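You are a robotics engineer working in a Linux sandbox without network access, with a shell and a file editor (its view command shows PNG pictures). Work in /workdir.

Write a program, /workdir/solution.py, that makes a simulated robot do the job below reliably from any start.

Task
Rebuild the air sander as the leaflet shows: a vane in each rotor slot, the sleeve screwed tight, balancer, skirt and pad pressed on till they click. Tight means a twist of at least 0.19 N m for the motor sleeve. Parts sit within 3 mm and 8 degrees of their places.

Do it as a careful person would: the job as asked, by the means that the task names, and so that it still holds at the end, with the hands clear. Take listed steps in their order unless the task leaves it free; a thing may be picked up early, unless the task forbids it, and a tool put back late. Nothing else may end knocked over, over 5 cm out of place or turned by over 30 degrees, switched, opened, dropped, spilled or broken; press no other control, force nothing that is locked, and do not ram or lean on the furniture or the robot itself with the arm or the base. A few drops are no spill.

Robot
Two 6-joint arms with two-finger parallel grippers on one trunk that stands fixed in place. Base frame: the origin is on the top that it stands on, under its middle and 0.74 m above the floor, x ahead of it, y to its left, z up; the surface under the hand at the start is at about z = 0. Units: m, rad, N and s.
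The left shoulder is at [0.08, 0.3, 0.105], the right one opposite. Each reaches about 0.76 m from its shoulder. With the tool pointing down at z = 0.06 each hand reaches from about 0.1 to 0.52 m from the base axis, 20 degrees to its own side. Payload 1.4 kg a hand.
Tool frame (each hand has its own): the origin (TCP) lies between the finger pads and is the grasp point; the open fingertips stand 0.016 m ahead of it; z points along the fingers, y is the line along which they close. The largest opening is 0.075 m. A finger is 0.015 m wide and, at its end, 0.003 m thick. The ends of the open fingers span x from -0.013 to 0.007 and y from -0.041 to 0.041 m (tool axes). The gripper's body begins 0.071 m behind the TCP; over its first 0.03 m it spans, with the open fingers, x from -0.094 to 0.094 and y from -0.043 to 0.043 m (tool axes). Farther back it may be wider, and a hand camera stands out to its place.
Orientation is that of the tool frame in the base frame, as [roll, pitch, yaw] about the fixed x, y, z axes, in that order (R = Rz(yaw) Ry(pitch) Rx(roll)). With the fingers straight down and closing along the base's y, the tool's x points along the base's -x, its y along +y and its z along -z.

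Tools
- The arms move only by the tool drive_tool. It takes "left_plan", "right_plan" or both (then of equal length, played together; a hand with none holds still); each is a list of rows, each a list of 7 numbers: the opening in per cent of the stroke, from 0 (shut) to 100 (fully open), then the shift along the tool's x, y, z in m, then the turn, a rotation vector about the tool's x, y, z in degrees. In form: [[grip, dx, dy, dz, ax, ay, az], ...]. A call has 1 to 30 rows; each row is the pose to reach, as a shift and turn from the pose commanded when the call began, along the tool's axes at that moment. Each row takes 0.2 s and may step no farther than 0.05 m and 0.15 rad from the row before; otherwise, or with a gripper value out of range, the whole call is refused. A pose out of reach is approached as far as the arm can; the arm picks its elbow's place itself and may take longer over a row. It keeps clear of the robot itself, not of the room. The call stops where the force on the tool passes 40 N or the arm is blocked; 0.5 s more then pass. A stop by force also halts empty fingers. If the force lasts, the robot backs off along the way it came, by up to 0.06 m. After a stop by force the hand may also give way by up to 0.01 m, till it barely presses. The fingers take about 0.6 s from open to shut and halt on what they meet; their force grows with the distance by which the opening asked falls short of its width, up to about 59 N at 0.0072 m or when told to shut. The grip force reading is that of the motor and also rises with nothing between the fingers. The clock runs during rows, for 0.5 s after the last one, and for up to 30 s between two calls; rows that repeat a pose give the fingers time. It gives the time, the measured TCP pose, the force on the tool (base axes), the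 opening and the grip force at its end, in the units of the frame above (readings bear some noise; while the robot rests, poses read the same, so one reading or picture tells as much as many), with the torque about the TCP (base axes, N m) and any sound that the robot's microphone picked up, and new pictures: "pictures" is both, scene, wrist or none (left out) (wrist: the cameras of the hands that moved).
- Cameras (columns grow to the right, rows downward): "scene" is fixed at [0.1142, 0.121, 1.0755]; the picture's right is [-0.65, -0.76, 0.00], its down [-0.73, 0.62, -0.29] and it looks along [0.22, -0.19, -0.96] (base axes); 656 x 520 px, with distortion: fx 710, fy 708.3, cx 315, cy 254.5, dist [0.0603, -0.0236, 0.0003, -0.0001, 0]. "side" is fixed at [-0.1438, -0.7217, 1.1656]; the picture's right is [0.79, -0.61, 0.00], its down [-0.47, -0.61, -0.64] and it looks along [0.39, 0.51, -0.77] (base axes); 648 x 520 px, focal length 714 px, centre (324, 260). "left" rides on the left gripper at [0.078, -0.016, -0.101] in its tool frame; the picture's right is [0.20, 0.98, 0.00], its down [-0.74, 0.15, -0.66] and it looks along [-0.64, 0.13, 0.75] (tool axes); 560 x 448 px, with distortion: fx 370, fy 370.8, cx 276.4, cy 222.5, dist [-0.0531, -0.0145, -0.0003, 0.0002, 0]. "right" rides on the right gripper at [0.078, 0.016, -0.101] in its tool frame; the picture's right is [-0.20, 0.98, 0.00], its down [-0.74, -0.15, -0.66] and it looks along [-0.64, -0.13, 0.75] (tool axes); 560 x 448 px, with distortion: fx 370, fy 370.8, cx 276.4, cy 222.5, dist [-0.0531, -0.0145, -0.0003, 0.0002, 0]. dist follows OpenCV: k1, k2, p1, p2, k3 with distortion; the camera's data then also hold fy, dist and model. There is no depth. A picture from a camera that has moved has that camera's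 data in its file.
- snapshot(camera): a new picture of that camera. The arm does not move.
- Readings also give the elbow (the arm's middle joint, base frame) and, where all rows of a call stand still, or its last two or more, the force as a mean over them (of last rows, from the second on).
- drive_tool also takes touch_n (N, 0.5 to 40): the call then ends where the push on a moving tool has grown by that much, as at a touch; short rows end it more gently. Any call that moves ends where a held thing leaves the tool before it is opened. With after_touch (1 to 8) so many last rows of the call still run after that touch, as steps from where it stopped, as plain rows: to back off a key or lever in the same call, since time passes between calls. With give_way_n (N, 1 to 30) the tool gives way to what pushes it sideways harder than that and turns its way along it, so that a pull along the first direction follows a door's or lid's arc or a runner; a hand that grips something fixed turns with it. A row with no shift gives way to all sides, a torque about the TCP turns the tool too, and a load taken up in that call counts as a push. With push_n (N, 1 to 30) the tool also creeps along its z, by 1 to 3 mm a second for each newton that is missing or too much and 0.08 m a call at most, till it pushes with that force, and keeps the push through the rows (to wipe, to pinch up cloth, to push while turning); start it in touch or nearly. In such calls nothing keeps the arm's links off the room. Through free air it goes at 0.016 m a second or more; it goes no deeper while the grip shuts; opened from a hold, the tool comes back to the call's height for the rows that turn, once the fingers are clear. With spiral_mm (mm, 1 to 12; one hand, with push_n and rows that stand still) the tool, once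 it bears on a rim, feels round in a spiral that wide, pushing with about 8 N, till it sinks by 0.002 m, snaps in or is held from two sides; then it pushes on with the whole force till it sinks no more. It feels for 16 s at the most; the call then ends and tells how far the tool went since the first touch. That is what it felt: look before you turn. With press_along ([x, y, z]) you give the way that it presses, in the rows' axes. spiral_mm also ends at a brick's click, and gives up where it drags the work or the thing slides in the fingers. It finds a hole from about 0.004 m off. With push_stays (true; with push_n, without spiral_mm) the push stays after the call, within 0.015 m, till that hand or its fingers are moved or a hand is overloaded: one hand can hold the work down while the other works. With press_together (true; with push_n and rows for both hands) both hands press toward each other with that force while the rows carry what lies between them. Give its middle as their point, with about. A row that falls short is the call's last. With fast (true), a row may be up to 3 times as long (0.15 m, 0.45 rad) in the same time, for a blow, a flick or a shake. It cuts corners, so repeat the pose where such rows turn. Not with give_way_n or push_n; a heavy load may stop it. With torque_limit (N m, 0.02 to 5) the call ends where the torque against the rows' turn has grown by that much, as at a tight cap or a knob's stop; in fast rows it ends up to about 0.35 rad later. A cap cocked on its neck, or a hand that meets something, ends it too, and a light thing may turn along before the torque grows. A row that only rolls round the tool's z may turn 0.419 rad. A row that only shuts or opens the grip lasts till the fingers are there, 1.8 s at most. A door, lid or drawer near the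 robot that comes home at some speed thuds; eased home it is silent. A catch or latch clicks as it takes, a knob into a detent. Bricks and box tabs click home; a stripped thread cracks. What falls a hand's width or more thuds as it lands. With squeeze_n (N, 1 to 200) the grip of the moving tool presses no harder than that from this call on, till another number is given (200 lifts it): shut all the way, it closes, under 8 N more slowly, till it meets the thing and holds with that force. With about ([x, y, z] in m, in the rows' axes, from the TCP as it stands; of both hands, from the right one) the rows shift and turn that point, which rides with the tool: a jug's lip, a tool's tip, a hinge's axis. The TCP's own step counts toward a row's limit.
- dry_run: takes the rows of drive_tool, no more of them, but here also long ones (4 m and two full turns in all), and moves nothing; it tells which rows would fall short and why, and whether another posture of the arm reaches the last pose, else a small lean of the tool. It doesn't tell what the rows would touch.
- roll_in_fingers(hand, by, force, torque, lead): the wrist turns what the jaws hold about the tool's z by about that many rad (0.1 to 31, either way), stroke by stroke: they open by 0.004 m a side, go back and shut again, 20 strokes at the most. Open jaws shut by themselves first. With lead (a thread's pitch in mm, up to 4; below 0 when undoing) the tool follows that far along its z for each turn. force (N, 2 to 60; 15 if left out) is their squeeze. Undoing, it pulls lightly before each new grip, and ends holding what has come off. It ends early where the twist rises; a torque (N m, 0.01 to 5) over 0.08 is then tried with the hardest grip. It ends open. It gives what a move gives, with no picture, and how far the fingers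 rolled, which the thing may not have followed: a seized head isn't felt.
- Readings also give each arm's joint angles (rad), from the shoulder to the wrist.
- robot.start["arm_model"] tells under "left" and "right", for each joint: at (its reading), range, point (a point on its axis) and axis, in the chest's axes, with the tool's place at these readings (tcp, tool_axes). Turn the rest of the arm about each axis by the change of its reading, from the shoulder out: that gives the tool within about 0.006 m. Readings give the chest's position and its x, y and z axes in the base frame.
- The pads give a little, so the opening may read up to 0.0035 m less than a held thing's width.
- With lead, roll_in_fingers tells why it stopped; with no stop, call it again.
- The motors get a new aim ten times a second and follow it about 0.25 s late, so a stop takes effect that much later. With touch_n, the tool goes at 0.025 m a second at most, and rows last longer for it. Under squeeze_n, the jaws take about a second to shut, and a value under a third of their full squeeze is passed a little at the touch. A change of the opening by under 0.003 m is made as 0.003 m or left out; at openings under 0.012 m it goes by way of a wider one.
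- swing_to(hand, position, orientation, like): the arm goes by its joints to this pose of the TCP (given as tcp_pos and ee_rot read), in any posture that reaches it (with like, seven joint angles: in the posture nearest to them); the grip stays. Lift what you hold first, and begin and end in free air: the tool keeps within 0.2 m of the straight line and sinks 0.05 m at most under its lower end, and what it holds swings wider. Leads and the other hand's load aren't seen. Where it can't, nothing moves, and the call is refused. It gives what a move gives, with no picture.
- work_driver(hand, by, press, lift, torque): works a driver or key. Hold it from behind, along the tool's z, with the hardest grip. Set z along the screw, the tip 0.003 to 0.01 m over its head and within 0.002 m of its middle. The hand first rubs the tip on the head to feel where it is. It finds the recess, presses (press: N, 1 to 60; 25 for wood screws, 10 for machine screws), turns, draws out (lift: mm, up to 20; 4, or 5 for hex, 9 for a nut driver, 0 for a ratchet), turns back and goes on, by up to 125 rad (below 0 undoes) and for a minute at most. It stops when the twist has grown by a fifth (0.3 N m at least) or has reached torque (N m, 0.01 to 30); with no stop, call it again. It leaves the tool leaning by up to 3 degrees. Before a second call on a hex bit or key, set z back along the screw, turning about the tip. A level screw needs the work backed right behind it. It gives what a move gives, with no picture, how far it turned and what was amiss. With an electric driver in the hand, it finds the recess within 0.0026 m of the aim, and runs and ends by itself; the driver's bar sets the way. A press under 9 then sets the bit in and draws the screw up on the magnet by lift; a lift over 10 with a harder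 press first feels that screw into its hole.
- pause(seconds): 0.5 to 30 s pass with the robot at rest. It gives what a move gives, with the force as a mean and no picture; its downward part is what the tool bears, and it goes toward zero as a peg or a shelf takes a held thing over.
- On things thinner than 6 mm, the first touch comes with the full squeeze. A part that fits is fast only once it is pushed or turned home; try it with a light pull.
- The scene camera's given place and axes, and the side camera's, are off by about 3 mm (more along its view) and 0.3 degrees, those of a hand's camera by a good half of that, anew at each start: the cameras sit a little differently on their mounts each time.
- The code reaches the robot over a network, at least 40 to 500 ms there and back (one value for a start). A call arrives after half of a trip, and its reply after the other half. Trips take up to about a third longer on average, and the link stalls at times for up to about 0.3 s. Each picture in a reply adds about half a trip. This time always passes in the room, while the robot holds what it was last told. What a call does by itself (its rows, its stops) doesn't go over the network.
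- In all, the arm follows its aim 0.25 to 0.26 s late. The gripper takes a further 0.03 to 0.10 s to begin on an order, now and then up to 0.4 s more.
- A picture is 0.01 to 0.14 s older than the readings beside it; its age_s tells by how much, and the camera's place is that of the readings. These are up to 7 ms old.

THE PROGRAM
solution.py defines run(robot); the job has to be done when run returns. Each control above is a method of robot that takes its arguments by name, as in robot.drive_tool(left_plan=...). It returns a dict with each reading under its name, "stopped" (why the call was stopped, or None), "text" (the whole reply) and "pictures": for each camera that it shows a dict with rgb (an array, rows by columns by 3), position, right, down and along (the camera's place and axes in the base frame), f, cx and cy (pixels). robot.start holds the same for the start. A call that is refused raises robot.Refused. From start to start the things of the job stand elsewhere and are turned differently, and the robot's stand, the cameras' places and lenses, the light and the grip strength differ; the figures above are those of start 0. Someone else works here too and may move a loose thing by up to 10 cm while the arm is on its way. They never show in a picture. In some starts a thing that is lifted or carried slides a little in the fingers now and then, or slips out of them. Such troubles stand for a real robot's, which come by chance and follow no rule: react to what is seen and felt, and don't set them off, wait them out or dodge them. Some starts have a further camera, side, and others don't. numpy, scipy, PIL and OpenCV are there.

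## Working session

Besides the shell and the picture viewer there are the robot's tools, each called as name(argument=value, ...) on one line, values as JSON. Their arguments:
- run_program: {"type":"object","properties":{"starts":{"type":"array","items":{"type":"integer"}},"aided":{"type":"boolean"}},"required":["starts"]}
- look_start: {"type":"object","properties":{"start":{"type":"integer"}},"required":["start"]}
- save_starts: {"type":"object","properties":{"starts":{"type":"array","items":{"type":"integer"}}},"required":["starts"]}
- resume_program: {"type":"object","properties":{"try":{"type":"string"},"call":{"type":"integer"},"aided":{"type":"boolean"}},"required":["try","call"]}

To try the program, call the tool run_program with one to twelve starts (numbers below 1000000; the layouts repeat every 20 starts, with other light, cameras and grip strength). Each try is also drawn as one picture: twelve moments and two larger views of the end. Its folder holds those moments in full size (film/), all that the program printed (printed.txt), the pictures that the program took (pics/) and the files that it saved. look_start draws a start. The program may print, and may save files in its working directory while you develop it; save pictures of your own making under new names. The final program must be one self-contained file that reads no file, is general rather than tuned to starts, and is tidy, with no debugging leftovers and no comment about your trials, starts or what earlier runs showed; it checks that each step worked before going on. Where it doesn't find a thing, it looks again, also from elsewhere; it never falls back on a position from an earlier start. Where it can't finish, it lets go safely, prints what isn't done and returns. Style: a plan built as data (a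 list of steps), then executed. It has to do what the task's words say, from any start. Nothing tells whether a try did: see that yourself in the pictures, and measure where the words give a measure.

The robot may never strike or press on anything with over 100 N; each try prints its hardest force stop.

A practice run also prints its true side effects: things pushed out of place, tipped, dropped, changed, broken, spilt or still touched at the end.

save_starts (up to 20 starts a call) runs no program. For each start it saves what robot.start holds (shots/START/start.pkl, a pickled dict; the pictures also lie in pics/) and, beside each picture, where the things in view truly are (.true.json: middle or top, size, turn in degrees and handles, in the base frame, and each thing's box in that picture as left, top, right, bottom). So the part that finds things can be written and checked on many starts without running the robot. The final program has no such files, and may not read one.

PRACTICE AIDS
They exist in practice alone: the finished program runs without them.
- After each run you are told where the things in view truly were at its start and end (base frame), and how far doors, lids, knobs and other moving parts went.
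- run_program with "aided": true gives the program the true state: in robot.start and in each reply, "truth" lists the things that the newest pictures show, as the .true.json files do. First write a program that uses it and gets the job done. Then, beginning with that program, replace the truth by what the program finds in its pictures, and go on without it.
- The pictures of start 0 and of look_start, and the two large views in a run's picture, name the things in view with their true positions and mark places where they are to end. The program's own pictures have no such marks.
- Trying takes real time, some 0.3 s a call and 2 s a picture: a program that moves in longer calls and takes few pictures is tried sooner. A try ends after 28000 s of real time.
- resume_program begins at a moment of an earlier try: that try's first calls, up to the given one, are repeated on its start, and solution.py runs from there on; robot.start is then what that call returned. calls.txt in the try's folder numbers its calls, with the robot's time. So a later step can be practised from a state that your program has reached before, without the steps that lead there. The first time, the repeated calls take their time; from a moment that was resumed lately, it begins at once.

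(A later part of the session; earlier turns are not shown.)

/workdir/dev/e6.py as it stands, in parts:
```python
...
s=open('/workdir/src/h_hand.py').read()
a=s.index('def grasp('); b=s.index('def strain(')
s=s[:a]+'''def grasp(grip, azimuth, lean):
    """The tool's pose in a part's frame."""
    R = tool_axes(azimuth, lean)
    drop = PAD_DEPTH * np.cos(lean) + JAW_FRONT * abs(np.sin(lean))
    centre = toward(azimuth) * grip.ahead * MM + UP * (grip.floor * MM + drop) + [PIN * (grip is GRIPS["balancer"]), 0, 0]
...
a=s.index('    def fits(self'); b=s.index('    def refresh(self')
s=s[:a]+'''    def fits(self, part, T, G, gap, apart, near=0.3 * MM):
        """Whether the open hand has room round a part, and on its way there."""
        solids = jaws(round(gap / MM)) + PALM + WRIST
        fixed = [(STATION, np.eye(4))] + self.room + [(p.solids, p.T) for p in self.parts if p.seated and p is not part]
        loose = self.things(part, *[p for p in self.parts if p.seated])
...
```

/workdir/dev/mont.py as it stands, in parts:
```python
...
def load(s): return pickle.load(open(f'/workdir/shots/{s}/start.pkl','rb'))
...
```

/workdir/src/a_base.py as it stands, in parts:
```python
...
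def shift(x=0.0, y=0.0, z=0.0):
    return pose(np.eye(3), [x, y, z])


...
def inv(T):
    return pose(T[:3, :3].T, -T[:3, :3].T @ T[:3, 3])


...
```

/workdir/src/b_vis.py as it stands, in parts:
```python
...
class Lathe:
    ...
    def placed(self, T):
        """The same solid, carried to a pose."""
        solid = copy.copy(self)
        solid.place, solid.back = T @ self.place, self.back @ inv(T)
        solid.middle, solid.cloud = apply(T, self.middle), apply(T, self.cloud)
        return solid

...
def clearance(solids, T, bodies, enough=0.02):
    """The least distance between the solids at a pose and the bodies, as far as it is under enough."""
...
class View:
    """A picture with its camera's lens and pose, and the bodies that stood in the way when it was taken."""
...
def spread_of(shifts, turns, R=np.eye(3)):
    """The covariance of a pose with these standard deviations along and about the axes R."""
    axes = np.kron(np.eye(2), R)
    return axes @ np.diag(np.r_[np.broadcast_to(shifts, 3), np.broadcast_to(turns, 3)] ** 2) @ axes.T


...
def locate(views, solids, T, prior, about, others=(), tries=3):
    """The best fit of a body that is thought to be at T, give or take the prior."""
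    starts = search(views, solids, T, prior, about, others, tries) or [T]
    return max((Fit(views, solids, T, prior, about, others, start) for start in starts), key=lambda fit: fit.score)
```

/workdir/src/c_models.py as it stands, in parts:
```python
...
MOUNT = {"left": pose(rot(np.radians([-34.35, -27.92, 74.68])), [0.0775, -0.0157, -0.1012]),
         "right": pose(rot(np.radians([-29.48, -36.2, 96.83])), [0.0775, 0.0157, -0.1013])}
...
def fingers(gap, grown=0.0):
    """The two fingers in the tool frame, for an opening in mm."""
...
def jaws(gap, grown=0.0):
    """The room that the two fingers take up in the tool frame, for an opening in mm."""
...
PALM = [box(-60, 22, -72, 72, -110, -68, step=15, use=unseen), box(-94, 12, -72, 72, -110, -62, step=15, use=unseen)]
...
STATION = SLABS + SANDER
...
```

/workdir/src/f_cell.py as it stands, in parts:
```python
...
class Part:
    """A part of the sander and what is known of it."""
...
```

```bash
cd /workdir; cat > dev/mo.py <<'E'
import sys,cv2,numpy as np
fs=sys.argv[2:]; n=int(sys.argv[1])
ims=[cv2.resize(cv2.imread(f),(560,448)) for f in fs]
for i,f in zip(ims,fs): cv2.putText(i,f.split('/')[-1],(5,20),0,0.6,(0,0,255),2)
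while len(ims)%n: ims.append(np.zeros_like(ims[0]))
cv2.imwrite('/workdir/v/a.png',np.vstack([np.hstack(ims[i:i+n]) for i in range(0,len(ims),n)]))
E
p=runs/031_start135; python3 dev/mo.py 3 $p/pics/676_right.png $p/pics/742_right.png $p/pics/749_right.png $p/pics/757_right.png $p/film/10_1018s.png $p/film/11_1184s.png; cat dev/y1.py; cat dev/dbg.py | head -80
```

```text
STOP=99
def run(robot):
    b=Builder(proxied(robot)); first=0; failure=None
    try:
        if RESUME: dbg.restore(b,RESUME); first=RESUME['cell']['step']
        else: failure=b.attempt(b.set_up,tries=2)
        for i in range(first,min(STOP,len(PLAN))):
            if failure: break
            dbg.step=i; dbg.mark(b,'STEP %d %s'%(i,PLAN[i].kind))
            failure=b.attempt(getattr(b,PLAN[i].action),PLAN[i],tries=3)
        print('failure',failure,'at',getattr(dbg,'step',None)); dbg.step=getattr(dbg,'step',0)+(not failure); dbg.mark(b,'END')
        b.attempt(b.clear_hands,tries=2)
    except Exception:
        import traceback; dbg.say('CRASH',traceback.format_exc()); print("CRASH")
    finally: dbg.dump(); print('real %.0f'%(time.time()-dbg.t0))
import pickle, time, os, base64
STD=('head pan','time','stops so far','left_tcp','left_ee','left_ft','left_torque','left_finger','left_grip','left_joint','left_elbow','right_tcp','right_ee','right_ft','right_torque','right_finger','right_grip','right_joint','right_elbow','chest','left_mean','right_mean','left joints allow','right joints allow')
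ARMKEYS='aim lag slack base tip local mount offset play cov opening hold weight grip'.split()
class Dbg:
    def __init__(s): s.quiet=False; s.n=0; s.truth={}; s.t0=time.time(); s.log=[]; s.fits=[]; s.pic=0; s.sim=0; s.last=None; s.f=None; s.states={}; s.calls=[]; s.cands=[]; s.conf=[]
    def say(s,*a):
        if s.f is None: s.f=open('log.txt','w')
        print(f'[{s.n} {s.sim:.0f}s]',*[np.round(x,2) if isinstance(x,(np.ndarray,float)) else x for x in a],file=s.f,flush=True)
    def called(s,cell,name,k,r):
        s.n+=1; s.sim=r.get('time',s.sim)
        if 'time' in r: s.last=r; s.calls.append((s.n,name,k,{a:b for a,b in r.items() if a not in('pictures','truth')}))
        if 'truth' in r and name=='snapshot':
            s.truth={}
            for t in r['truth']: s.truth.setdefault(t['name'],[]).append(t)
        extra=[l for l in r['text'].split('\n') if not l.startswith(STD)] if name!='snapshot' else []
        if extra or r.get('stopped'): s.say('  !',name,r.get('stopped'),extra)
    def looked(s,cell,a,view,fit,prior):
        view.n=s.n; view.hand=a.hand
        s.say(f'  look {a.hand} q={fit.quality:.2f} n={fit.count} d=',twist_to(fit.T,np.eye(4),np.zeros(3)+[0,0,.08])*1e3)
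        s.log.append(dict(n=s.n,hand=a.hand,T=view.T,tool=a.pose(),gap=a.gap,q=a.q,quality=fit.quality,truth=s.truth,other=(cell.other(a).pose(),cell.other(a).gap),
            parts=[(p.kind,p.T,p.seated) for p in cell.parts],load=[(b.load.kind,b.pose()@b.hold) for b in cell.arms if b.load]))
    def moved(s,arm,wanted,went,free):
        if np.abs(wanted).max()<.08: s.say('      step',arm.hand[0],np.round(wanted*1e3).astype(int),np.round(went*1e3).astype(int))
    def fitted(s,part,views,fit,T,others):
        s.say(f'    fit {part.kind} q={fit.quality:.2f} n={fit.count} at',fit.T[:3,3]*1e3,'up',fit.T[:2,2]/DEG,'yaw %.1f'%(yaw(fit.T)/DEG),'d',twist_to(fit.T,T,part.middle(T))*1e3)
        s.fits.append(dict(n=s.n,kind=part.kind,views=[getattr(v,'n',0) for v in views],T=fit.T,T0=T,quality=fit.quality))
        for v in views: s.show(v,[(part.solids,fit.T)]+list(others),f'{part.kind} {fit.quality:.2f}',part.middle(fit.T),{'vane':.025,'sleeve':.055}.get(part.kind,.042))
    def show(s,view,things,tag,centre=None,half=.045,size=340):
        centre=things[0][1][:3,3] if centre is None else centre
        u=view.project(centre); r=int(np.clip(half*view.f[0]/np.linalg.norm(centre-view.eye),20,220)); h,w=view.rgb.shape[:2]
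        x0=int(np.clip(u[0]-r,0,w-2*r)); y0=int(np.clip(u[1]-r,0,h-2*r)); f=size/(2*r)
        im=cv2.resize(view.rgb[y0:y0+2*r,x0:x0+2*r],(size,size),interpolation=cv2.INTER_CUBIC)
        for i,(so,T) in enumerate(things):
            if i and np.linalg.norm(T[:2,3]-centre[:2])>.06: continue
            p,uv,n=view.outline(so,T,[t for j,t in enumerate(things) if j!=i])
            for u in uv:
                c=((u-[x0,y0]+.5)*f-.5)*16
                cv2.circle(im,(int(c[0]),int(c[1])),12 if i==0 else 9,[(0,255,0),(255,0,255),(0,255,255)][min(i,2)],-1,cv2.LINE_AA,4)
        im=im[::-1,::-1,::-1].copy(); cv2.putText(im,f'{getattr(view,"n",0)} {getattr(view,"hand","s")[0]} {tag}',(3,14),0,.5,(255,255,255),1,cv2.LINE_AA)
        s.pic+=1; cv2.imwrite(f'o_{s.n:04d}_{s.pic:04d}.jpg',im,[1,90])
    def mark(s,cell,tag):
        s.states[s.n]=dict(tag=tag,n=s.n,arms=[dict({k:(tuple(a.grip) if k=='grip' and a.grip else copy.deepcopy(getattr(a,k))) for k in ARMKEYS},load=cell.parts.index(a.load) if a.load else None) for a in cell.arms],
            parts=[{k:copy.deepcopy(v) for k,v in vars(p).items() if k not in('solids','height','cloud','radius','period')} for p in cell.parts],S=getattr(s,'S',None),cell=dict(room=[T for _,T in cell.room[1:]],slots={k:cell.parts.index(v) for k,v in getattr(cell,'slots',{}).items()},step=getattr(s,'step',0)),start={k:v for k,v in {**cell.robot.start,**(s.last or {})}.items() if k not in('pictures','truth')})
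        s.say('=== mark',s.n,tag,'real %.0f'%(time.time()-s.t0)); s.dump()
    def restore(s,cell,st):
        s.n=st['n']; s.S=st['S']; s.last=cell.robot.start
        for a,d in zip(cell.arms,st['arms']):
            for k,v in d.items(): setattr(a,k,v)
            a.grip=Grip(*d['grip']) if d.get('grip') else None
            a.load=None if d['load'] is None else cell.parts[d['load']]
        for p,d in zip(cell.parts,st['parts']): vars(p).update(d)
        if 'cell' in st:
            cell.room[1:]=[(LEAFLET,T) for T in st['cell']['room']]; cell.slots={k:cell.parts[v] for k,v in st['cell']['slots'].items()}
    def dump(s):
        pickle.dump(s.log,open('log.pkl','wb')); pickle.dump(dict(states=s.states,fits=s.fits,calls=s.calls),open('more.pkl','wb'))
dbg=Dbg()
np.set_printoptions(precision=2,suppress=True,linewidth=200)
TRUE={'rear plate':'rear end plate','rotor':'rotor','cylinder':'motor cylinder','vane':'vane','front plate':'front end plate','sleeve':'motor sleeve','balancer':'balancer','skirt':'dust skirt','pad':'sanding pad'}
class Proxy:
    def __init__(s,robot,start): s._r=robot; s.start=start
    def __getattr__(s,k): return getattr(s._r,k)
def proxied(robot): return Proxy(robot,RESUME['start']) if RESUME else robot
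```

View /workdir/v/a.png

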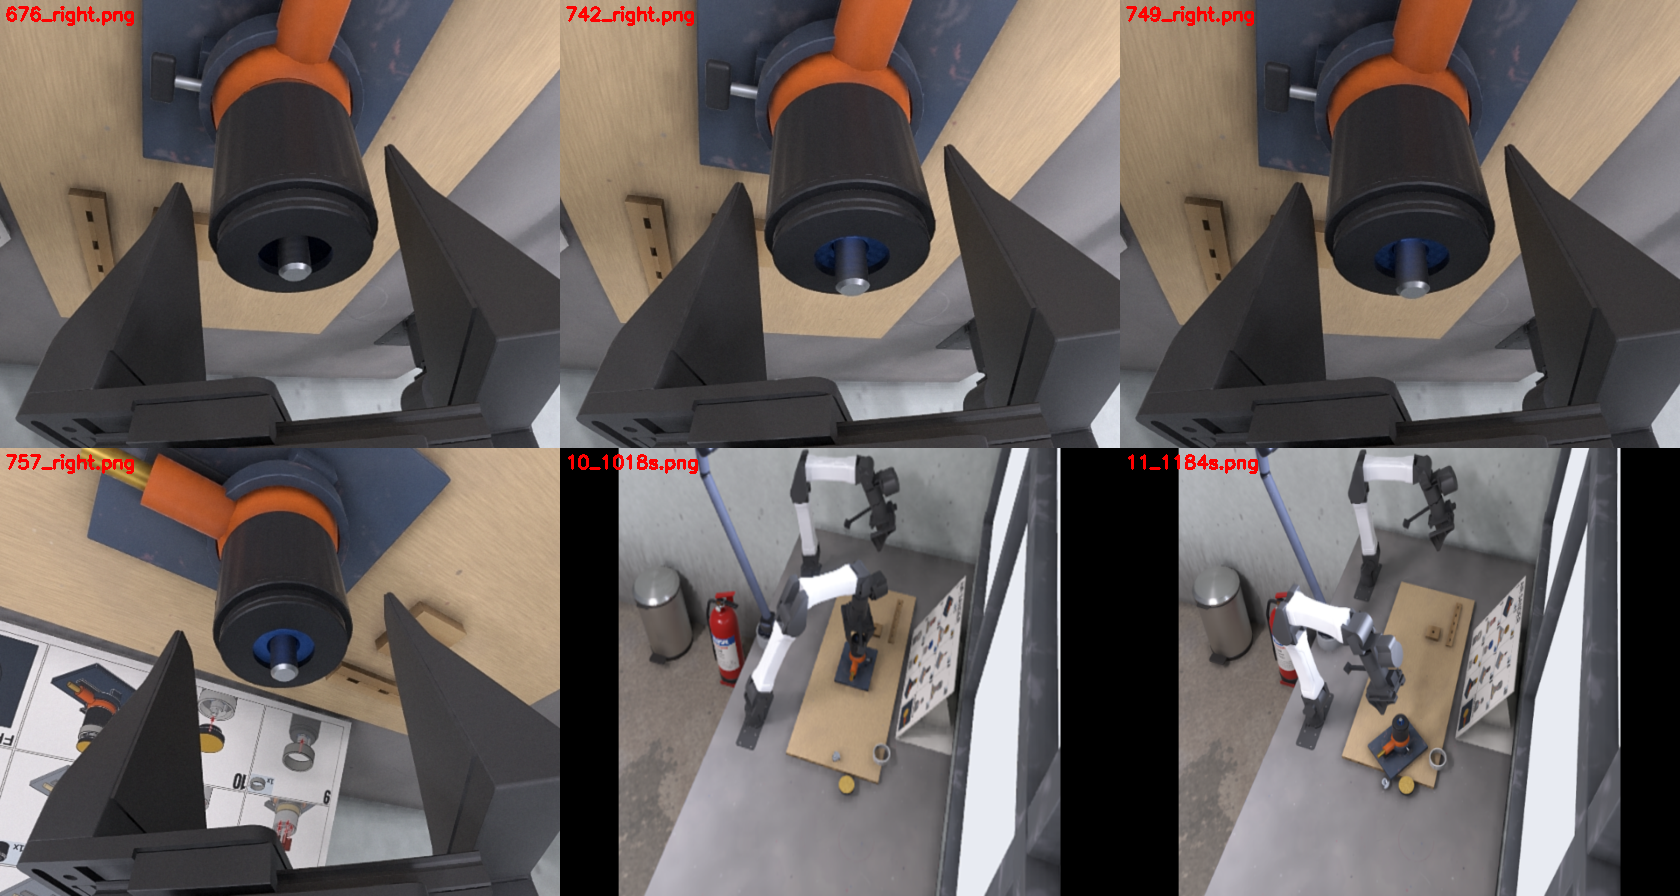

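```bash
cd /workdir; cat dev/off.py dev/det.py | head -90; for n in 676 735 742 749 757; do python3 -c "
import json;d=json.load(open('runs/031_start135/pics/${n}_right.json'));print($n,{k:d[k] for k in d if k in('position','along','down')})"; done
```

```text
from dw import *
import re
for f in sorted(glob.glob('/workdir/src/[e-z]_*.py')): exec(compile(open(f).read(),f,'exec'))
exec(open('/workdir/dev/dbg.py').read())
dbg.say=lambda *a: print(*[np.round(x,2) if isinstance(x,(np.ndarray,float)) else x for x in a]); dbg.show=lambda *a,**k: None
def more(r,s): return pickle.load(open(glob.glob(f'/workdir/runs/{r:03d}_start{s}*')[0]+'/more.pkl','rb'))
def state(r,s,n=None,cls=None):
    M=more(r,s); st=M['states'][n if n is not None else max(M['states'])]
    class R: start=st['start']
    cell=(cls or Builder)(R); dbg.restore(cell,st); return cell,M
from off import *
import json
def truthT(L):
    T={}
    for l in L:
        for k,v in l['truth'].items(): T[k]=v if len(v)>=len(T.get(k,[])) else T[k]
    b=T['sander work board'][0]['centre']; o=np.array([b[0]-.005,b[1]+.005,0])
    return {k:[(np.array(t['centre'])-o,t['tilt'],t['yaw']) for t in T.get(n,[])] for k,n in TRUE.items()}
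def getviews(r,s):
    L=looks(r,s); V=[]
    for l in L:
        v=view(l); v.screens+=[(jaws(75,2.)+PALM+WRIST,l['other'][0])]; v.n=l['n']; v.hand=l['hand']
        f=locate([v],STATION,np.eye(4),spread_of(.006,.015),v.eye,tries=3); D=inv(f.T); v.T=D@v.T; v.screens[0]=(v.screens[0][0],D@v.screens[0][1]); V.append(v)
    return V,truthT(L)
def fast(s):
    P,tr=pickle.load(open('/workdir/dev/c19.pkl','rb'))[s]; V=[]
    for l,(T,a,b) in zip(looks(19,s),P):
        v=view(l); v.T=T; v.screens=[(v.screens[0][0],a),(jaws(75,2.)+PALM+WRIST,b)]; v.n=l['n']; v.hand=l['hand']; V.append(v)
    cell,M=state(19,s)
    return cell,V,tr
STARTS=(20,21,22,23,24,26,27,29,31,37,38,39)
676 {'position': [0.3922, -0.1191, 0.1883], 'down': [-0.0445, 0.5855, 0.8094], 'along': [-0.2559, 0.7766, -0.5758]}
735 {'position': [0.3903, -0.1192, 0.1853], 'down': [-0.0411, 0.5879, 0.8078], 'along': [-0.2551, 0.7756, -0.5774]}
742 {'position': [0.3903, -0.1191, 0.1834], 'down': [-0.0418, 0.5889, 0.8071], 'along': [-0.2521, 0.7755, -0.5788]}
749 {'position': [0.3909, -0.1197, 0.183], 'down': [-0.0384, 0.5894, 0.807], 'along': [-0.2554, 0.775, -0.5781]}
757 {'position': [0.2707, -0.0782, 0.2243], 'down': [0.6081, 0.2635, 0.7488], 'along': [0.6308, 0.4122, -0.6573]}
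```

```bash
cd /workdir; cat src/b_vis.py
```

```text
# ---------------------------------------------------------------- solids

class Lathe:
    """A turned solid. The profile runs anticlockwise through (radius, height, mark) in mm.

    The mark says when a ring shows in a picture: "c" also as a crease, "-" never, else as an outline."""

    def __init__(self, profile, place=np.eye(4), step=2.0):
        self.place, self.back = place, inv(place)
        self.rz = np.array([p[:2] for p in profile], float) * MM
        marks = [p[2] if len(p) > 2 else "o" for p in profile]
        self.run = np.roll(self.rz, -1, 0) - self.rz
        length = np.linalg.norm(self.run, axis=1)
        self.normal = np.c_[self.run[:, 1], -self.run[:, 0]] / length[:, None]
        self.real = self.rz[:, 0] + np.roll(self.rz[:, 0], -1) > 0
        self.middle = apply(place, [0, 0, (self.rz[:, 1].max() + self.rz[:, 1].min()) / 2])
        self.reach = np.hypot(self.rz[:, 0].max(), np.ptp(self.rz[:, 1]) / 2)
        ring, angle, wall, share = [], [], [], []
        for i, mark in enumerate(marks):
            if self.rz[i, 0] > 0:
                n = int(np.clip(round(6.28 * self.rz[i, 0] / MM / step / 8), 2, 9)) * 8
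                ring += [i] * n
                angle += list(np.arange(n) * 2 * np.pi / n)
            if self.real[i] and self.normal[i, 0] > 0.2 and length[i] > 1.9 * MM and mark != "-":
                n = max(1, round(length[i] / MM / step))
                wall += [i] * n
                share += list((np.arange(n) + 0.5) / n)
        ring, c, s = np.array(ring), np.cos(angle), np.sin(angle)
        points = np.c_[self.rz[ring, 0] * c, self.rz[ring, 0] * s, self.rz[ring, 1]]
        faces = [np.c_[n[:, 0] * c, n[:, 0] * s, n[:, 1]] for n in (self.normal[ring - 1], self.normal[ring])]
        marks = np.array(marks)[ring]
        self.cloud = apply(place, points)
        self.rows = np.stack([points, np.c_[-s, c, 0 * c]] + faces, 1)[marks != "-"]
        self.creases = marks[marks != "-"] == "c"
        self.wall, self.share = np.array(wall * 2, int), np.array(share * 2)
        self.side = np.repeat([1.0, -1.0], len(wall))

    def placed(self, T):
        """The same solid, carried to a pose."""
        solid = copy.copy(self)
        solid.place, solid.back = T @ self.place, self.back @ inv(T)
        solid.middle, solid.cloud = apply(T, self.middle), apply(T, self.cloud)
        return solid

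    def edges(self, eye):
        """The points, tangents and outward normals (0 on a crease) of the edges that face the eye."""
        e = apply(self.back, eye)
        rims = facing(self.rows, self.creases, e)
        r, z = (self.rz[self.wall] + self.run[self.wall] * self.share[:, None]).T
        nr, nz = self.normal[self.wall].T
        cosine = (r - nz * (e[2] - z) / nr) / max(np.hypot(e[0], e[1]), 1e-6)
        angle = np.arctan2(e[1], e[0]) + self.side * np.arccos(np.clip(cosine, -1, 1))
        c, s = np.cos(angle), np.sin(angle)
        walls = np.stack([np.c_[r * c, r * s, z], np.c_[-nz * c, -nz * s, nr], np.c_[nr * c, nr * s, nz]], 1)
        rows = np.r_[rims, walls[np.abs(cosine) < 1]] @ self.place[:3, :3].T
        rows[:, 0] += self.place[:3, 3]
        return rows

    def hides(self, points, eye):
        """Which of the points the solid hides from the eye."""
        p, e = apply(self.back, points), apply(self.back, eye)
        d = (e - p) / np.linalg.norm(e - p, axis=1)[:, None]
        (nr, nz), start, run = self.normal[self.real].T, self.rz[self.real], self.run[self.real]
        h = nr * start[:, 0] + nz * start[:, 1] - nz * p[:, 2:]
        g = -nz * d[:, 2:]
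        a = nr ** 2 * (d[:, :2] ** 2).sum(1)[:, None] - g * g
        b = nr ** 2 * (d[:, :2] * p[:, :2]).sum(1)[:, None] - g * h
        disc = b * b - a * (nr ** 2 * (p[:, :2] ** 2).sum(1)[:, None] - h * h)
        hit = np.zeros(len(p), bool)
        for sign in (1, -1):
            s = (-b + sign * np.sqrt(np.maximum(disc, 0))) / np.where(np.abs(a) < 1e-12, 1e-12, a)
            r = np.hypot(p[:, :1] + s * d[:, :1], p[:, 1:2] + s * d[:, 1:2]) - start[:, 0]
            z = p[:, 2:] + s * d[:, 2:] - start[:, 1]
            along = (r * run[:, 0] + z * run[:, 1]) / (run ** 2).sum(1)
            on_face = (along >= 0) & (along <= 1) & (np.abs(r * nr + z * nz) < 1e-5)
            hit |= ((disc > -1e-14) & (s > 0.8 * MM) & on_face).any(1)
        return hit

    def distance(self, points):
        """How far the points lie outside the solid; negative inside."""
        p = apply(self.back, points)
        start, run = self.rz[self.real], self.run[self.real]
        r, z = np.hypot(p[:, :1], p[:, 1:2]) - start[:, 0], p[:, 2:] - start[:, 1]
        along = np.clip((r * run[:, 0] + z * run[:, 1]) / (run ** 2).sum(1), 0, 1)
        crossing = ((z > 0) != (z > run[:, 1])) & ((z * run[:, 0] - r * run[:, 1]) * run[:, 1] > 0)
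        return np.hypot(r - along * run[:, 0], z - along * run[:, 1]).min(1) * (1 - 2 * (crossing.sum(1) % 2))


class Block:
    """A convex solid with the given corners in mm. use(a, b) picks the edges that show in pictures."""

    def __init__(self, corners, step=4.0, creases=False, grown=0.0, use=lambda a, b: True):
        corners = np.array(corners, float)
        hull = ConvexHull(corners * MM)
        self.planes = np.unique(hull.equations.round(7), axis=0) - [0, 0, 0, grown * MM]
        self.middle = (corners.max(0) + corners.min(0)) / 2 * MM
        self.reach = np.linalg.norm(corners * MM - self.middle, axis=1).max() + grown * MM
        self.creases, rows, cloud = creases, [], list(corners * MM)
        for i, (face, others) in enumerate(zip(hull.simplices, hull.neighbors)):
            for k, j in enumerate(others):
                a, b = corners[np.sort(np.delete(face, k))]
                f, g = hull.equations[[i, j], :3]
                if i < j and f @ g < 0.99:
                    n = max(1, int(np.linalg.norm(b - a) / step))
                    points = (a + (b - a) * (np.arange(n)[:, None] + 1) / (n + 1)) * MM
                    cloud += list(points)
                    rows += [(p, unit(b - a), f, g) for p in points] if use(a, b) else []
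        self.rows, self.cloud = np.array(rows).reshape(-1, 4, 3), np.array(cloud)

    def edges(self, eye):
        return facing(self.rows, self.creases, eye)

    def hides(self, points, eye):
        far = np.linalg.norm(eye - points, axis=1)
        rate = (eye - points) / far[:, None] @ self.planes[:, :3].T
        s = -(points @ self.planes[:, :3].T + self.planes[:, 3]) / np.where(np.abs(rate) < 1e-9, 1e-9, rate)
        enter = np.maximum(np.where(rate < 0, s, -9).max(1), 0)
        return np.minimum(np.where(rate >= 0, s, 9).min(1), far) - enter > 0.3 * MM

    def distance(self, points):
        return (points @ self.planes[:, :3].T + self.planes[:, 3]).max(1)


def unseen(a, b):
    """Picks no edge: for solids that only take up room."""
    return False


def box(x0, x1, y0, y1, z0, z1, **options):
    return Block([(x, y, z) for x in (x0, x1) for y in (y0, y1) for z in (z0, z1)], **options)


def facing(rows, creases, eye):
    """Of edge points (place, tangent and the normals of both faces), those that the eye sees as an edge."""
    p, t, f, g = rows.transpose(1, 0, 2)
    a, b = ((eye - p) * f).sum(1) > 0, ((eye - p) * g).sum(1) > 0
    return np.stack([p, t, (f + g) * (a != b)[:, None]], 1)[(a != b) | (a & b & creases)]


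def hidden(points, eye, bodies):
    """Which points the bodies, each a list of solids with its pose, hide from the eye."""
    out = np.zeros(len(points), bool)
    for solids, T in bodies:
        back = inv(T)
        p, e = apply(back, points), apply(back, eye)
        d = (p - e) / np.linalg.norm(p - e, axis=1)[:, None]
        for solid in solids:
            to = solid.middle - e
            near = ~out & (to @ to - (d @ to) ** 2 < solid.reach ** 2)
            if near.any():
                out[near] = solid.hides(p[near], e)
    return out


def clearance(solids, T, bodies, enough=0.02):
    """The least distance between the solids at a pose and the bodies, as far as it is under enough."""
    middles, reaches = np.array([s.middle for s in solids]), np.array([s.reach for s in solids])
    for others, P in bodies:
        there = inv(P) @ T
        back, places = inv(there), apply(there, middles)
        for other in others:
            if (np.linalg.norm(places - other.middle, axis=1) - reaches).min() - other.reach < enough:
                for i in np.flatnonzero(other.distance(places) - reaches < enough):
                    enough = min(enough, other.distance(apply(there, solids[i].cloud)).min(),
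                                 solids[i].distance(apply(back, other.cloud)).min())
    return enough


# ---------------------------------------------------------------- pictures

class View:
    """A picture with its camera's lens and pose, and the bodies that stood in the way when it was taken."""

    def __init__(self, picture):
        self.rgb = picture["rgb"]
        self.smooth = cv2.GaussianBlur(self.rgb.astype(np.float32), (0, 0), 0.7)
        u, _, v = np.linalg.svd(np.c_[picture["right"], picture["down"], picture["along"]])
        self.T = pose(u @ v, picture["position"])
        self.f = np.array([picture["f"], picture.get("fy", picture["f"])])
        self.c = np.array([picture["cx"], picture["cy"]])
        self.dist = np.array(picture.get("dist", np.zeros(5)), float)
        self.screens = []

    @property
    def eye(self):
        return self.T[:3, 3]

    def red(self):
        """The same picture with nothing but its red things in it, as bright in shadow as in light."""
        view, redness = copy.copy(self), self.smooth @ np.float32([1, -2, 1])
        peak = cv2.blur(cv2.dilate(cv2.blur(redness, (3, 3)), np.ones((15, 15))), (7, 7))
        view.smooth = np.dstack([redness * 50 / np.maximum(peak, 28)] * 3)
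        return view

    def project(self, points):
        X = (np.asarray(points) - self.eye) @ self.T[:3, :3]
        xy = X[..., :2] / np.maximum(X[..., 2:], 1e-3)
        x, y = xy[..., 0], xy[..., 1]
        k1, k2, p1, p2, k3 = self.dist
        r2 = np.minimum(x * x + y * y, 1.5)
        bend = np.stack([2 * p1 * x * y + p2 * (r2 + 2 * x * x), p1 * (r2 + 2 * y * y) + 2 * p2 * x * y], -1)
        return (xy * (1 + r2 * (k1 + r2 * (k2 + r2 * k3)))[..., None] + bend) * self.f + self.c

    def inside(self, uv, border=3):
        return ((uv > border) & (uv < np.array(self.rgb.shape[1::-1]) - 1 - border)).all(-1)

    def rays(self, uv):
        lens = np.array([[self.f[0], 0, self.c[0]], [0, self.f[1], self.c[1]], [0, 0, 1]])
        xy = cv2.undistortPoints(np.array(uv, float).reshape(-1, 1, 2), lens, self.dist)[:, 0]
        return np.c_[xy, np.ones(len(xy))] @ self.T[:3, :3].T

    def sight_line(self, pixel):
        return self.eye, self.rays([pixel])[0]

    def on_level(self, uv, z):
        d = self.rays(uv)
        return self.eye + d * ((z - self.eye[2]) / np.minimum(d[:, 2], -1e-6))[:, None]

    def sample(self, uv, image=None):
        uv = np.asarray(uv, np.float32)
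        image = self.smooth if image is None else image
        return cv2.remap(image, uv[..., 0], uv[..., 1], cv2.INTER_LINEAR, borderMode=cv2.BORDER_REPLICATE)

    def outline(self, solids, T, others=()):
        """The edge points of a body that show: places, pixels and normals in the picture (outward, on an outline)."""
        eye = apply(inv(T), self.eye)
        rows = np.concatenate([s.edges(eye) for s in solids]) @ T[:3, :3].T
        rows[:, 0] += T[:3, 3]
        rows = rows[self.inside(self.project(rows[:, 0]))]
        p, t, out = rows[~hidden(rows[:, 0], self.eye, [(solids, T), *others, *self.screens])].transpose(1, 0, 2)
        uv = self.project(p)
        along = self.project(p + t * 1e-4) - uv
        normal = np.c_[along[:, 1], -along[:, 0]] / np.maximum(np.linalg.norm(along, axis=1), 1e-9)[:, None]
        outward = ((self.project(p + out * 1e-4) - uv) * normal).sum(1)
        return p, uv, normal * np.where(outward < 0, -1, 1)[:, None]

    def silhouette(self, points):
        """The pixels within the hull of some points."""
        corners = cv2.convexHull(self.project(points).clip(-2000, 2000).round().astype(np.int32))
        return cv2.fillConvexPoly(np.zeros(self.rgb.shape[:2], np.uint8), corners, 1)

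    def slopes(self, p, uv, about):
        """How the pixels of points move for a shift and for a turn about a point."""
        grad = np.stack([self.project(p + d) - uv for d in np.eye(3) * 1e-5], -1) * 1e5
        return np.concatenate([grad, np.cross((p - about)[:, None], grad)], -1)

    def match(self, uv, normal, spread):
        """For each edge point, the offset to the likeliest edge in the picture and that edge's strength."""
        reach = int(2.5 * spread + 2.5)
        offsets = np.arange(-reach, reach + 0.1, 0.5)
        line = uv[:, None] + normal[:, None] * offsets[None, :, None]
        along = np.c_[-normal[:, 1], normal[:, 0]][:, None] * 1.3
        colour = (self.sample(line - along) + self.sample(line) + self.sample(line + along)) / 3
        g = np.linalg.norm(colour[:, 2:] - colour[:, :-2], axis=2)
        left, mid, right = g[:, :-2], g[:, 1:-1], g[:, 2:]
        strength = edge_strength(mid)
        score = strength * ((mid >= left) & (mid > right)) * np.exp(-0.5 * (offsets[2:-2] / (1.3 * spread)) ** 2)
        i, k = np.arange(len(uv)), score.argmax(1)
        a, b, c = left[i, k], mid[i, k], right[i, k]
        offset = offsets[2:-2][k] + 0.25 * (a - c) / np.minimum(a - 2 * b + c, -1e-6)
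        return np.where(score[i, k] > 0, offset, 0), strength[i, k] * (score[i, k] > 0)

    @functools.lru_cache(4)
    def ridges(self):
        """How strong an edge runs through each pixel, for eight directions of the edge's normal."""
        gx, gy = [cv2.Sobel(self.smooth, -1, *d, scale=0.125) for d in ((1, 0), (0, 1))]
        xx, yy, xy = [cv2.transform(a, np.ones((1, 3))) for a in (gx * gx, gy * gy, gx * gy)]
        g, angle = np.sqrt(xx + yy), 0.5 * np.arctan2(2 * xy, xx - yy)
        v, u = np.indices(g.shape, dtype=np.float32)
        sides = [cv2.remap(g, u + s * np.cos(angle), v + s * np.sin(angle), cv2.INTER_LINEAR) for s in (-1, 1)]
        on = (g >= sides[0]) & (g > sides[1]) & (g > 5)
        maps, askew = np.zeros((8, *g.shape), np.uint8), wrap(angle[on] - np.arange(8)[:, None] * np.pi / 8, np.pi)
        maps[:, on] = edge_strength(g[on]) * np.maximum(0, 1 - (askew / 0.5) ** 2) * 255
        return maps

    @functools.lru_cache(10)
    def edge_maps(self, blur):
        """How near each pixel lies to a strong edge of each direction."""
        blurred = (cv2.GaussianBlur(ridge * np.float32(2.5 * blur), (0, 0), blur) for ridge in self.ridges())
        return np.array([np.minimum(image, 204).astype(np.uint8) for image in blurred])

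    def probes(self, solids, T, about, others):
        """Some of a body's edge points that show: pixels, normals and slopes."""
        p, uv, normal = self.outline(solids, T, others)
        keep = np.linspace(0, len(p) - 1, min(len(p), 150)).astype(int)
        return uv[keep], normal[keep], self.slopes(p[keep], uv[keep], about)

    def votes(self, probes, twists, blur):
        """For each of many small twists of a body, how many of its probes come to lie on edges."""
        (uv, normal, slopes), maps = probes, self.edge_maps(blur)
        sector = np.rint(np.arctan2(normal[:, 1], normal[:, 0]) * 8 / np.pi).astype(int) % 8
        u, v = [np.clip(uv[:, i] + 0.5 + twists @ slopes[:, i].T, 0, maps.shape[2 - i] - 1).astype(int) for i in (0, 1)]
        return maps[sector, v, u].sum(1, dtype=int) / 255


def edge_strength(step):
    return np.minimum(step ** 2 / (step ** 2 + 10.0 ** 2) * np.sqrt(np.sqrt(step + 10)) / 2.7, 1)


def spread_of(shifts, turns, R=np.eye(3)):
    """The covariance of a pose with these standard deviations along and about the axes R."""
    axes = np.kron(np.eye(2), R)
    return axes @ np.diag(np.r_[np.broadcast_to(shifts, 3), np.broadcast_to(turns, 3)] ** 2) @ axes.T


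def search(views, solids, T, prior, about, others, count):
    """Poses within the prior at which many of a body's edges lie on edges in the pictures, the best first."""
    seen = [(view, view.probes(solids, T, about, others)) for view in views]
    seen, root = [(view, probes) for view, probes in seen if len(probes[0])], np.linalg.cholesky(prior)
    if not seen:
        return []
    across = np.concatenate([np.einsum("ni,nij->nj", normal, slopes) for _, (_, normal, slopes) in seen]) @ root
    gains, axes = np.linalg.eigh(across.T @ across / len(across))
    pixels = np.sqrt(np.maximum(gains, 1e-9))
    random = np.random.default_rng(0)
    samples = np.r_[np.zeros((1, 6)), random.normal(size=(3000, 6)) * 1.3]
    blurs = [b for b in (6, 3) if b < pixels.max() * 0.8] + [1.5, 1.5]
    for blur in blurs:
        score = sum(view.votes(probes, samples @ (root @ axes).T, blur) for view, probes in seen) / len(across)
        score, best = score - 0.004 * (samples ** 2).sum(1), []
        while len(best) < 12 and score.max() > -1:
            best.append(samples[score.argmax()])
            score[np.linalg.norm((samples - best[-1]) * pixels, axis=1) < 1.2 * blur] = -2
        steps = random.normal(size=(len(best), 150, 6)) * np.minimum(0.5 * blur / pixels, 0.7)
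        steps[:, 0] = 0
        samples = (np.array(best)[:, None] + steps).reshape(-1, 6)
    return [moved(T, root @ axes @ s, about) for s in best[:count]]


class Fit:
    """A body's pose in some pictures, the share of its edges that bear it out, and its covariance about a point."""

    def __init__(self, views, solids, T, prior, about, others=(), start=None, spreads=(2, 1.4, 1, 0.7)):
        info = np.linalg.inv(prior)
        self.T = T if start is None else start
        for spread in spreads:
            off = twist_to(self.T, T, about)
            H, b, support, self.count = info.copy(), -info @ off, 0.0, 0
            for view in views:
                p, uv, normal = view.outline(solids, self.T, others)
                if len(p):
                    offset, weight = view.match(uv, normal, spread)
                    J = np.einsum("ni,nij->nj", normal, view.slopes(p, uv, about))
                    w = weight / (1 + (offset / spread) ** 2) / (1.0 + 0.25 * spread ** 2)
                    H, b = H + J.T * w @ J, b + J.T @ (w * offset)
                    support += (weight * np.exp(-0.5 * (offset / 0.8) ** 2)).sum()
                    self.count += len(p)
            self.T = moved(self.T, np.linalg.solve(H, b), about)
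        self.cov, self.quality = np.linalg.inv(H), support / max(self.count, 1)
        self.score = support / (self.count + 5) - 0.003 * off @ info @ off


def locate(views, solids, T, prior, about, others=(), tries=3):
    """The best fit of a body that is thought to be at T, give or take the prior."""
    starts = search(views, solids, T, prior, about, others, tries) or [T]
    return max((Fit(views, solids, T, prior, about, others, start) for start in starts), key=lambda fit: fit.score)
```

```bash
cd /workdir/dev; export OMP_NUM_THREADS=1 OPENBLAS_NUM_THREADS=1; cat > g1.py <<'E'
from off import *
import json
def pic(f):
    d=json.load(open(f+'.json')); d['rgb']=cv2.imread(f+'.png')[:,:,::-1].copy(); return View(d)
if __name__=='__main__':
  sl=Part('sleeve')
  for n in (676,742,749,757):
    v=pic(f'/workdir/runs/031_start135/pics/{n}_right'); v.screens=[(fingers(75,.7)+PALM,v.T@inv(MOUNT['right']))]
    solids=STATION+[s.placed(shift(z=.0705)) for s in sl.solids]
    best=max((locate([v],solids,shift(x,y),spread_of([.012,.012,.008],[.05,.05,.05]),np.array([x,y,.08]),tries=4) for x in(.33,.35,.37) for y in (-.03,-.01,.01,.03)),key=lambda f:f.score)
    T=inv(best.T)@v.T@inv(MOUNT['right'])
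    print(n,best.quality,best.T[:3,3],'tool',T[:3,3]*1e3,T[:3,2],'reading',(v.T@inv(MOUNT['right']))[:3,3]*1e3)
    for g in (75,60,50,40,28): print('  ',g,clearance(jaws(g),T,[(sl.solids,shift(z=.0705))])*1e3)
E
python3 g1.py
```

```text
676 0.44610874379665677 [ 0.35 -0.02  0.01] tool [  4.47  -0.1  104.15] [-0.11  0.19 -0.98] reading [359.34 -23.5  108.96]
   75 5.776480903215149
   60 -1.7235190967848508
   50 -3.6019412064464302
   40 -3.2043600455611703
   28 -4.4178840960768255
742 0.6632020186076414 [ 0.35 -0.02  0.  ] tool [  3.58  -0.56 103.69] [-0.1   0.18 -0.98] reading [357.92 -23.65 103.68]
   75 6.9708746013931
   60 -0.5291253986068993
   50 -2.6321611777955742
   40 -3.622218441412426
   28 -4.171353252227374
749 0.6576958589670718 [ 0.35 -0.02  0.  ] tool [  3.63  -1.14 103.4 ] [-0.1   0.18 -0.98] reading [358.07 -24.33 103.38]
   75 7.11591995746743
   60 -0.38408004253256967
   50 -2.5172888184031366
   40 -3.6804111136177036
   28 -4.475452515345608
757 0.7042382939858535 [ 0.35 -0.02  0.  ] tool [ -7.52  -7.35 134.54] [ 0.14  0.12 -0.98] reading [347.37 -26.79 134.89]
   75 9.513698503920175
   60 2.0136985039201742
   50 -0.8322249580857005
   40 -1.939744272983851
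   28 -1.0939962866530624
```

```bash
cd /workdir; p=runs/031_start127/pics; python3 dev/mo.py 4 $p/748_right.png $p/750_right.png $p/753_right.png $p/757_right.png $p/764_right.png $p/769_right.png $p/791_right.png $p/805_right.png $p/809_right.png $p/813_right.png $p/856_right.png $p/859_right.png; sed -n 690,730p runs/031_start127/calls.txt | tr '\n' ';'
```

```text
690 1017.1 s drive_tool;691 1019.1 s drive_tool;692 1019.3 s snapshot;693 1020.8 s drive_tool;694 1024.5 s drive_tool;695 1024.7 s snapshot;696 1027.9 s drive_tool;697 1028.2 s snapshot;698 1029.7 s drive_tool;699 1031.1 s drive_tool;700 1031.3 s snapshot;701 1032.6 s drive_tool;702 1033.7 s drive_tool;703 1035.3 s drive_tool;704 1035.5 s snapshot;705 1042.0 s drive_tool;706 1044.1 s drive_tool;707 1045.1 s swing_to;708 1046.2 s drive_tool;709 1047.3 s drive_tool;710 1051.7 s drive_tool;711 1051.9 s snapshot;712 1081.4 s drive_tool;713 1082.5 s drive_tool;714 1085.1 s drive_tool;715 1085.3 s snapshot;716 1113.0 s drive_tool;717 1114.1 s drive_tool;718 1116.9 s drive_tool;719 1117.2 s snapshot;720 1119.2 s drive_tool;721 1119.4 s snapshot;722 1121.9 s drive_tool;723 1122.1 s snapshot;724 1124.7 s drive_tool;725 1125.0 s snapshot;726 1127.3 s drive_tool;727 1127.5 s snapshot;728 1132.5 s drive_tool;729 1132.8 s snapshot;730 1134.9 s drive_tool;
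```

View /workdir/v/a.png

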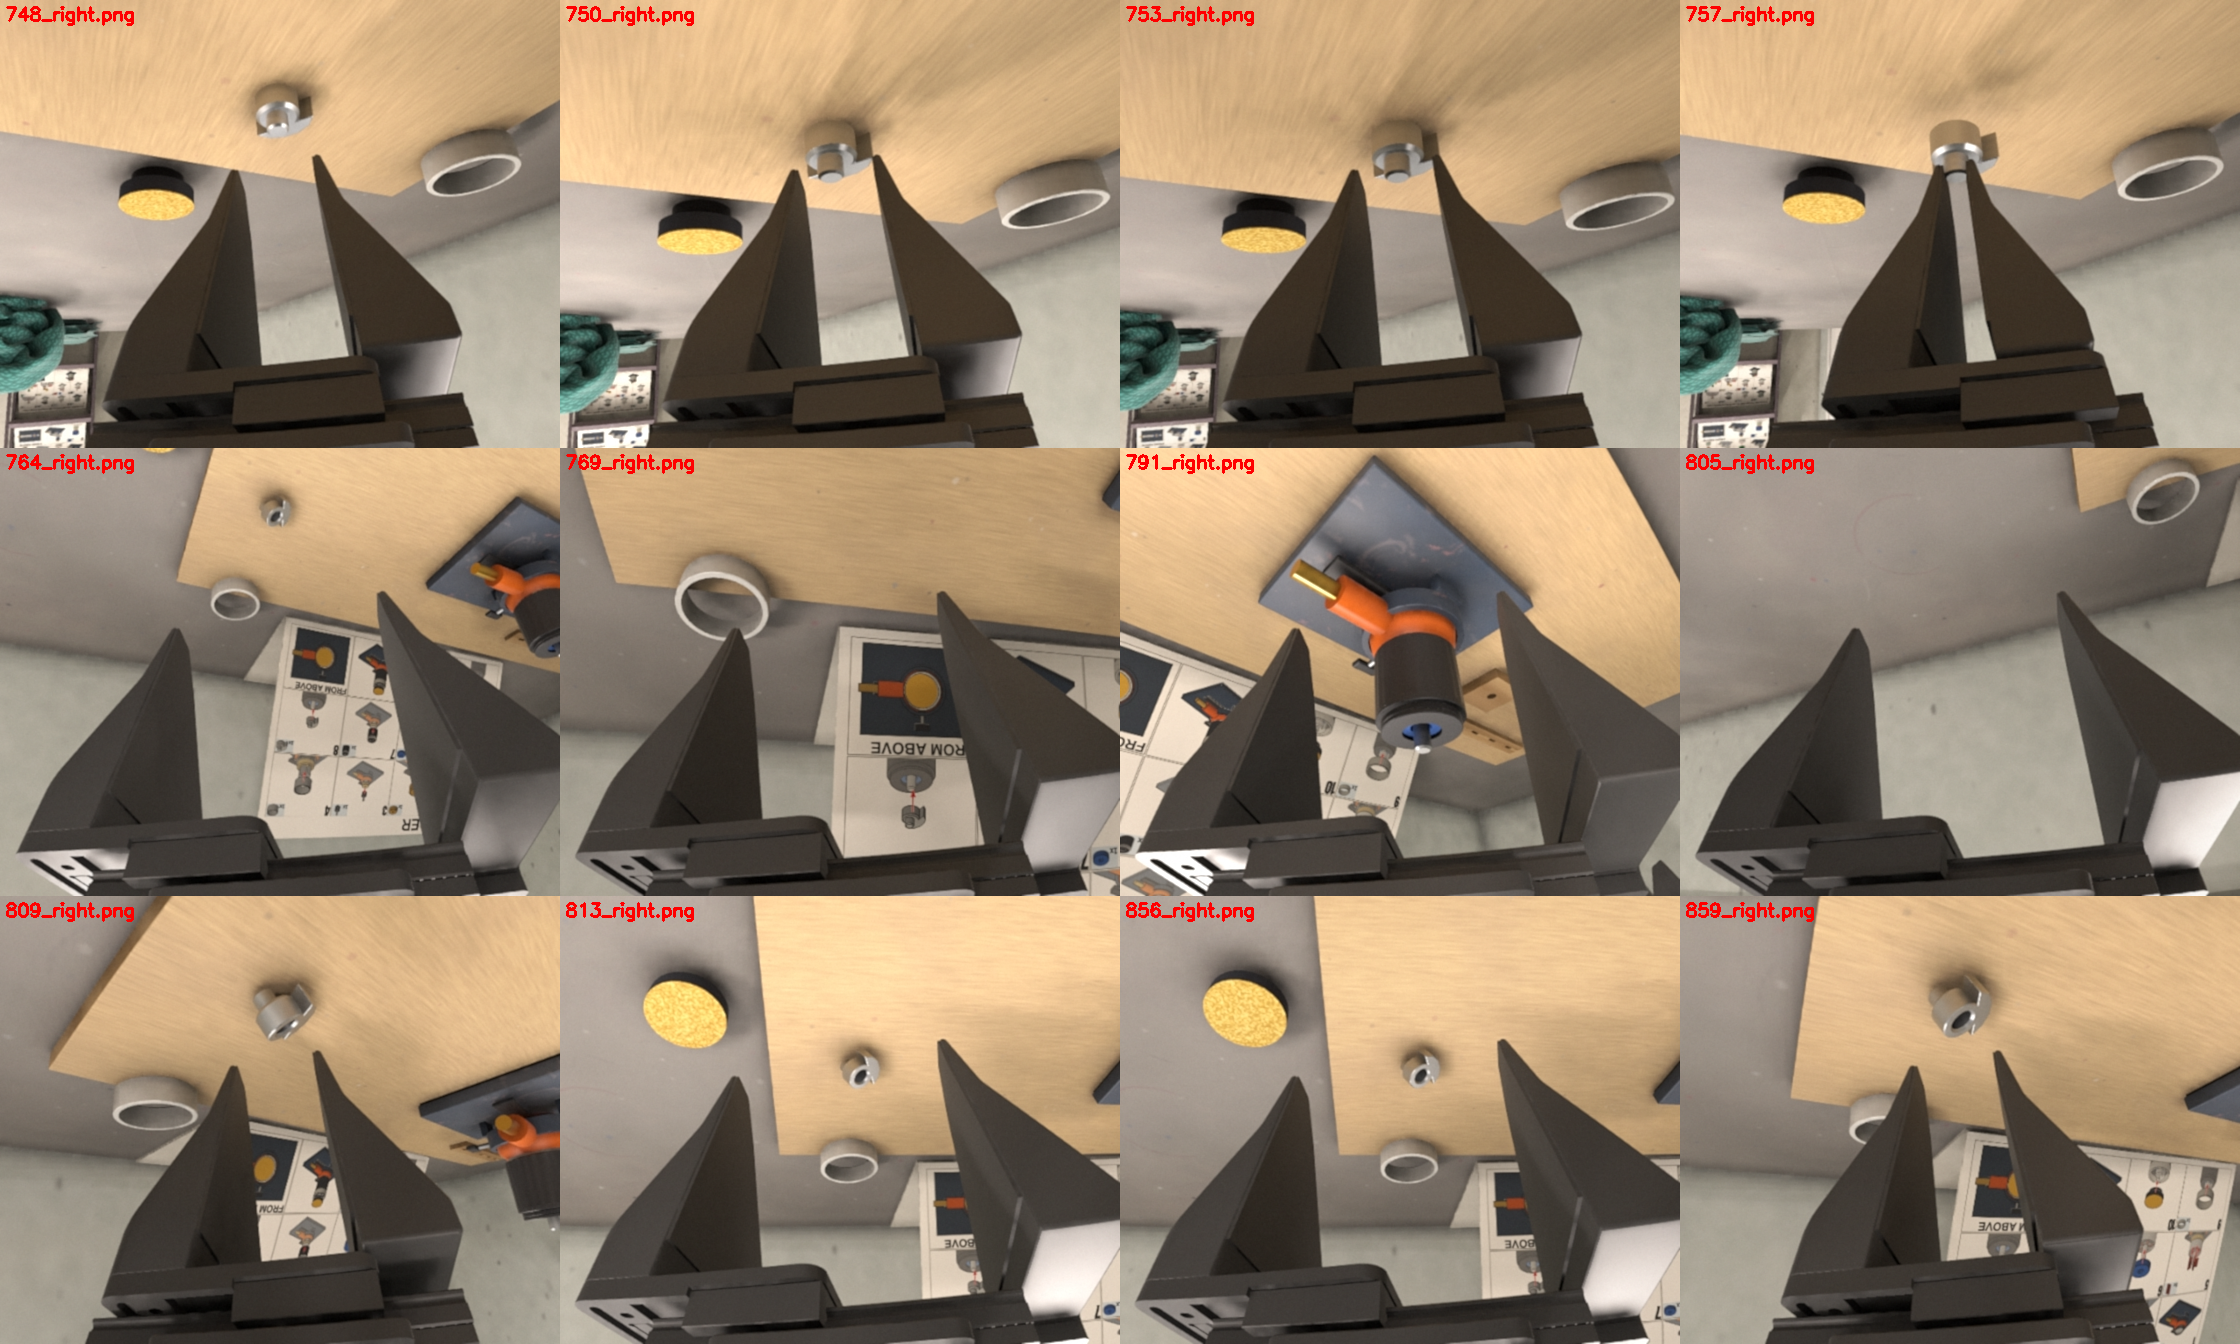

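```bash
cd /workdir; for f in runs/0{2,3}*/log.txt; do grep -H -n "  ! drive_tool [^N]" $f | cut -c1-190; done | sed 's/runs\///' | head -60; ls runs | cut -c1-3 | uniq -c | tail -14
```

```text
021_start1/log.txt:200:[148 210s]   ! drive_tool stopped in row 2 (left hand): the force on the tool passed its limit at 40 N (the readings are from after the stop); the commanded pose 
025_start44/log.txt:108:[89 184s]   ! drive_tool stopped in row 4 (left hand): the held thing left the tool; the commanded pose is now the measured one ['stopped in row 4 (left hand): t
025_start44/log.txt:951:[684 1275s]   ! drive_tool stopped in row 2 (right hand): the arm was blocked; the commanded pose is now the measured one ['stopped in row 2 (right hand): the ar
028_start67/log.txt:786:[582 861s]   ! drive_tool stopped in row 4 (right hand): the held thing left the tool; the commanded pose is now the measured one ['stopped in row 4 (right hand)
      1 018
     12 019
      1 021
      1 022
      1 023
     12 024
     11 025
      4 026
      3 027
      2 028
     11 029
     11 030
     12 031
```

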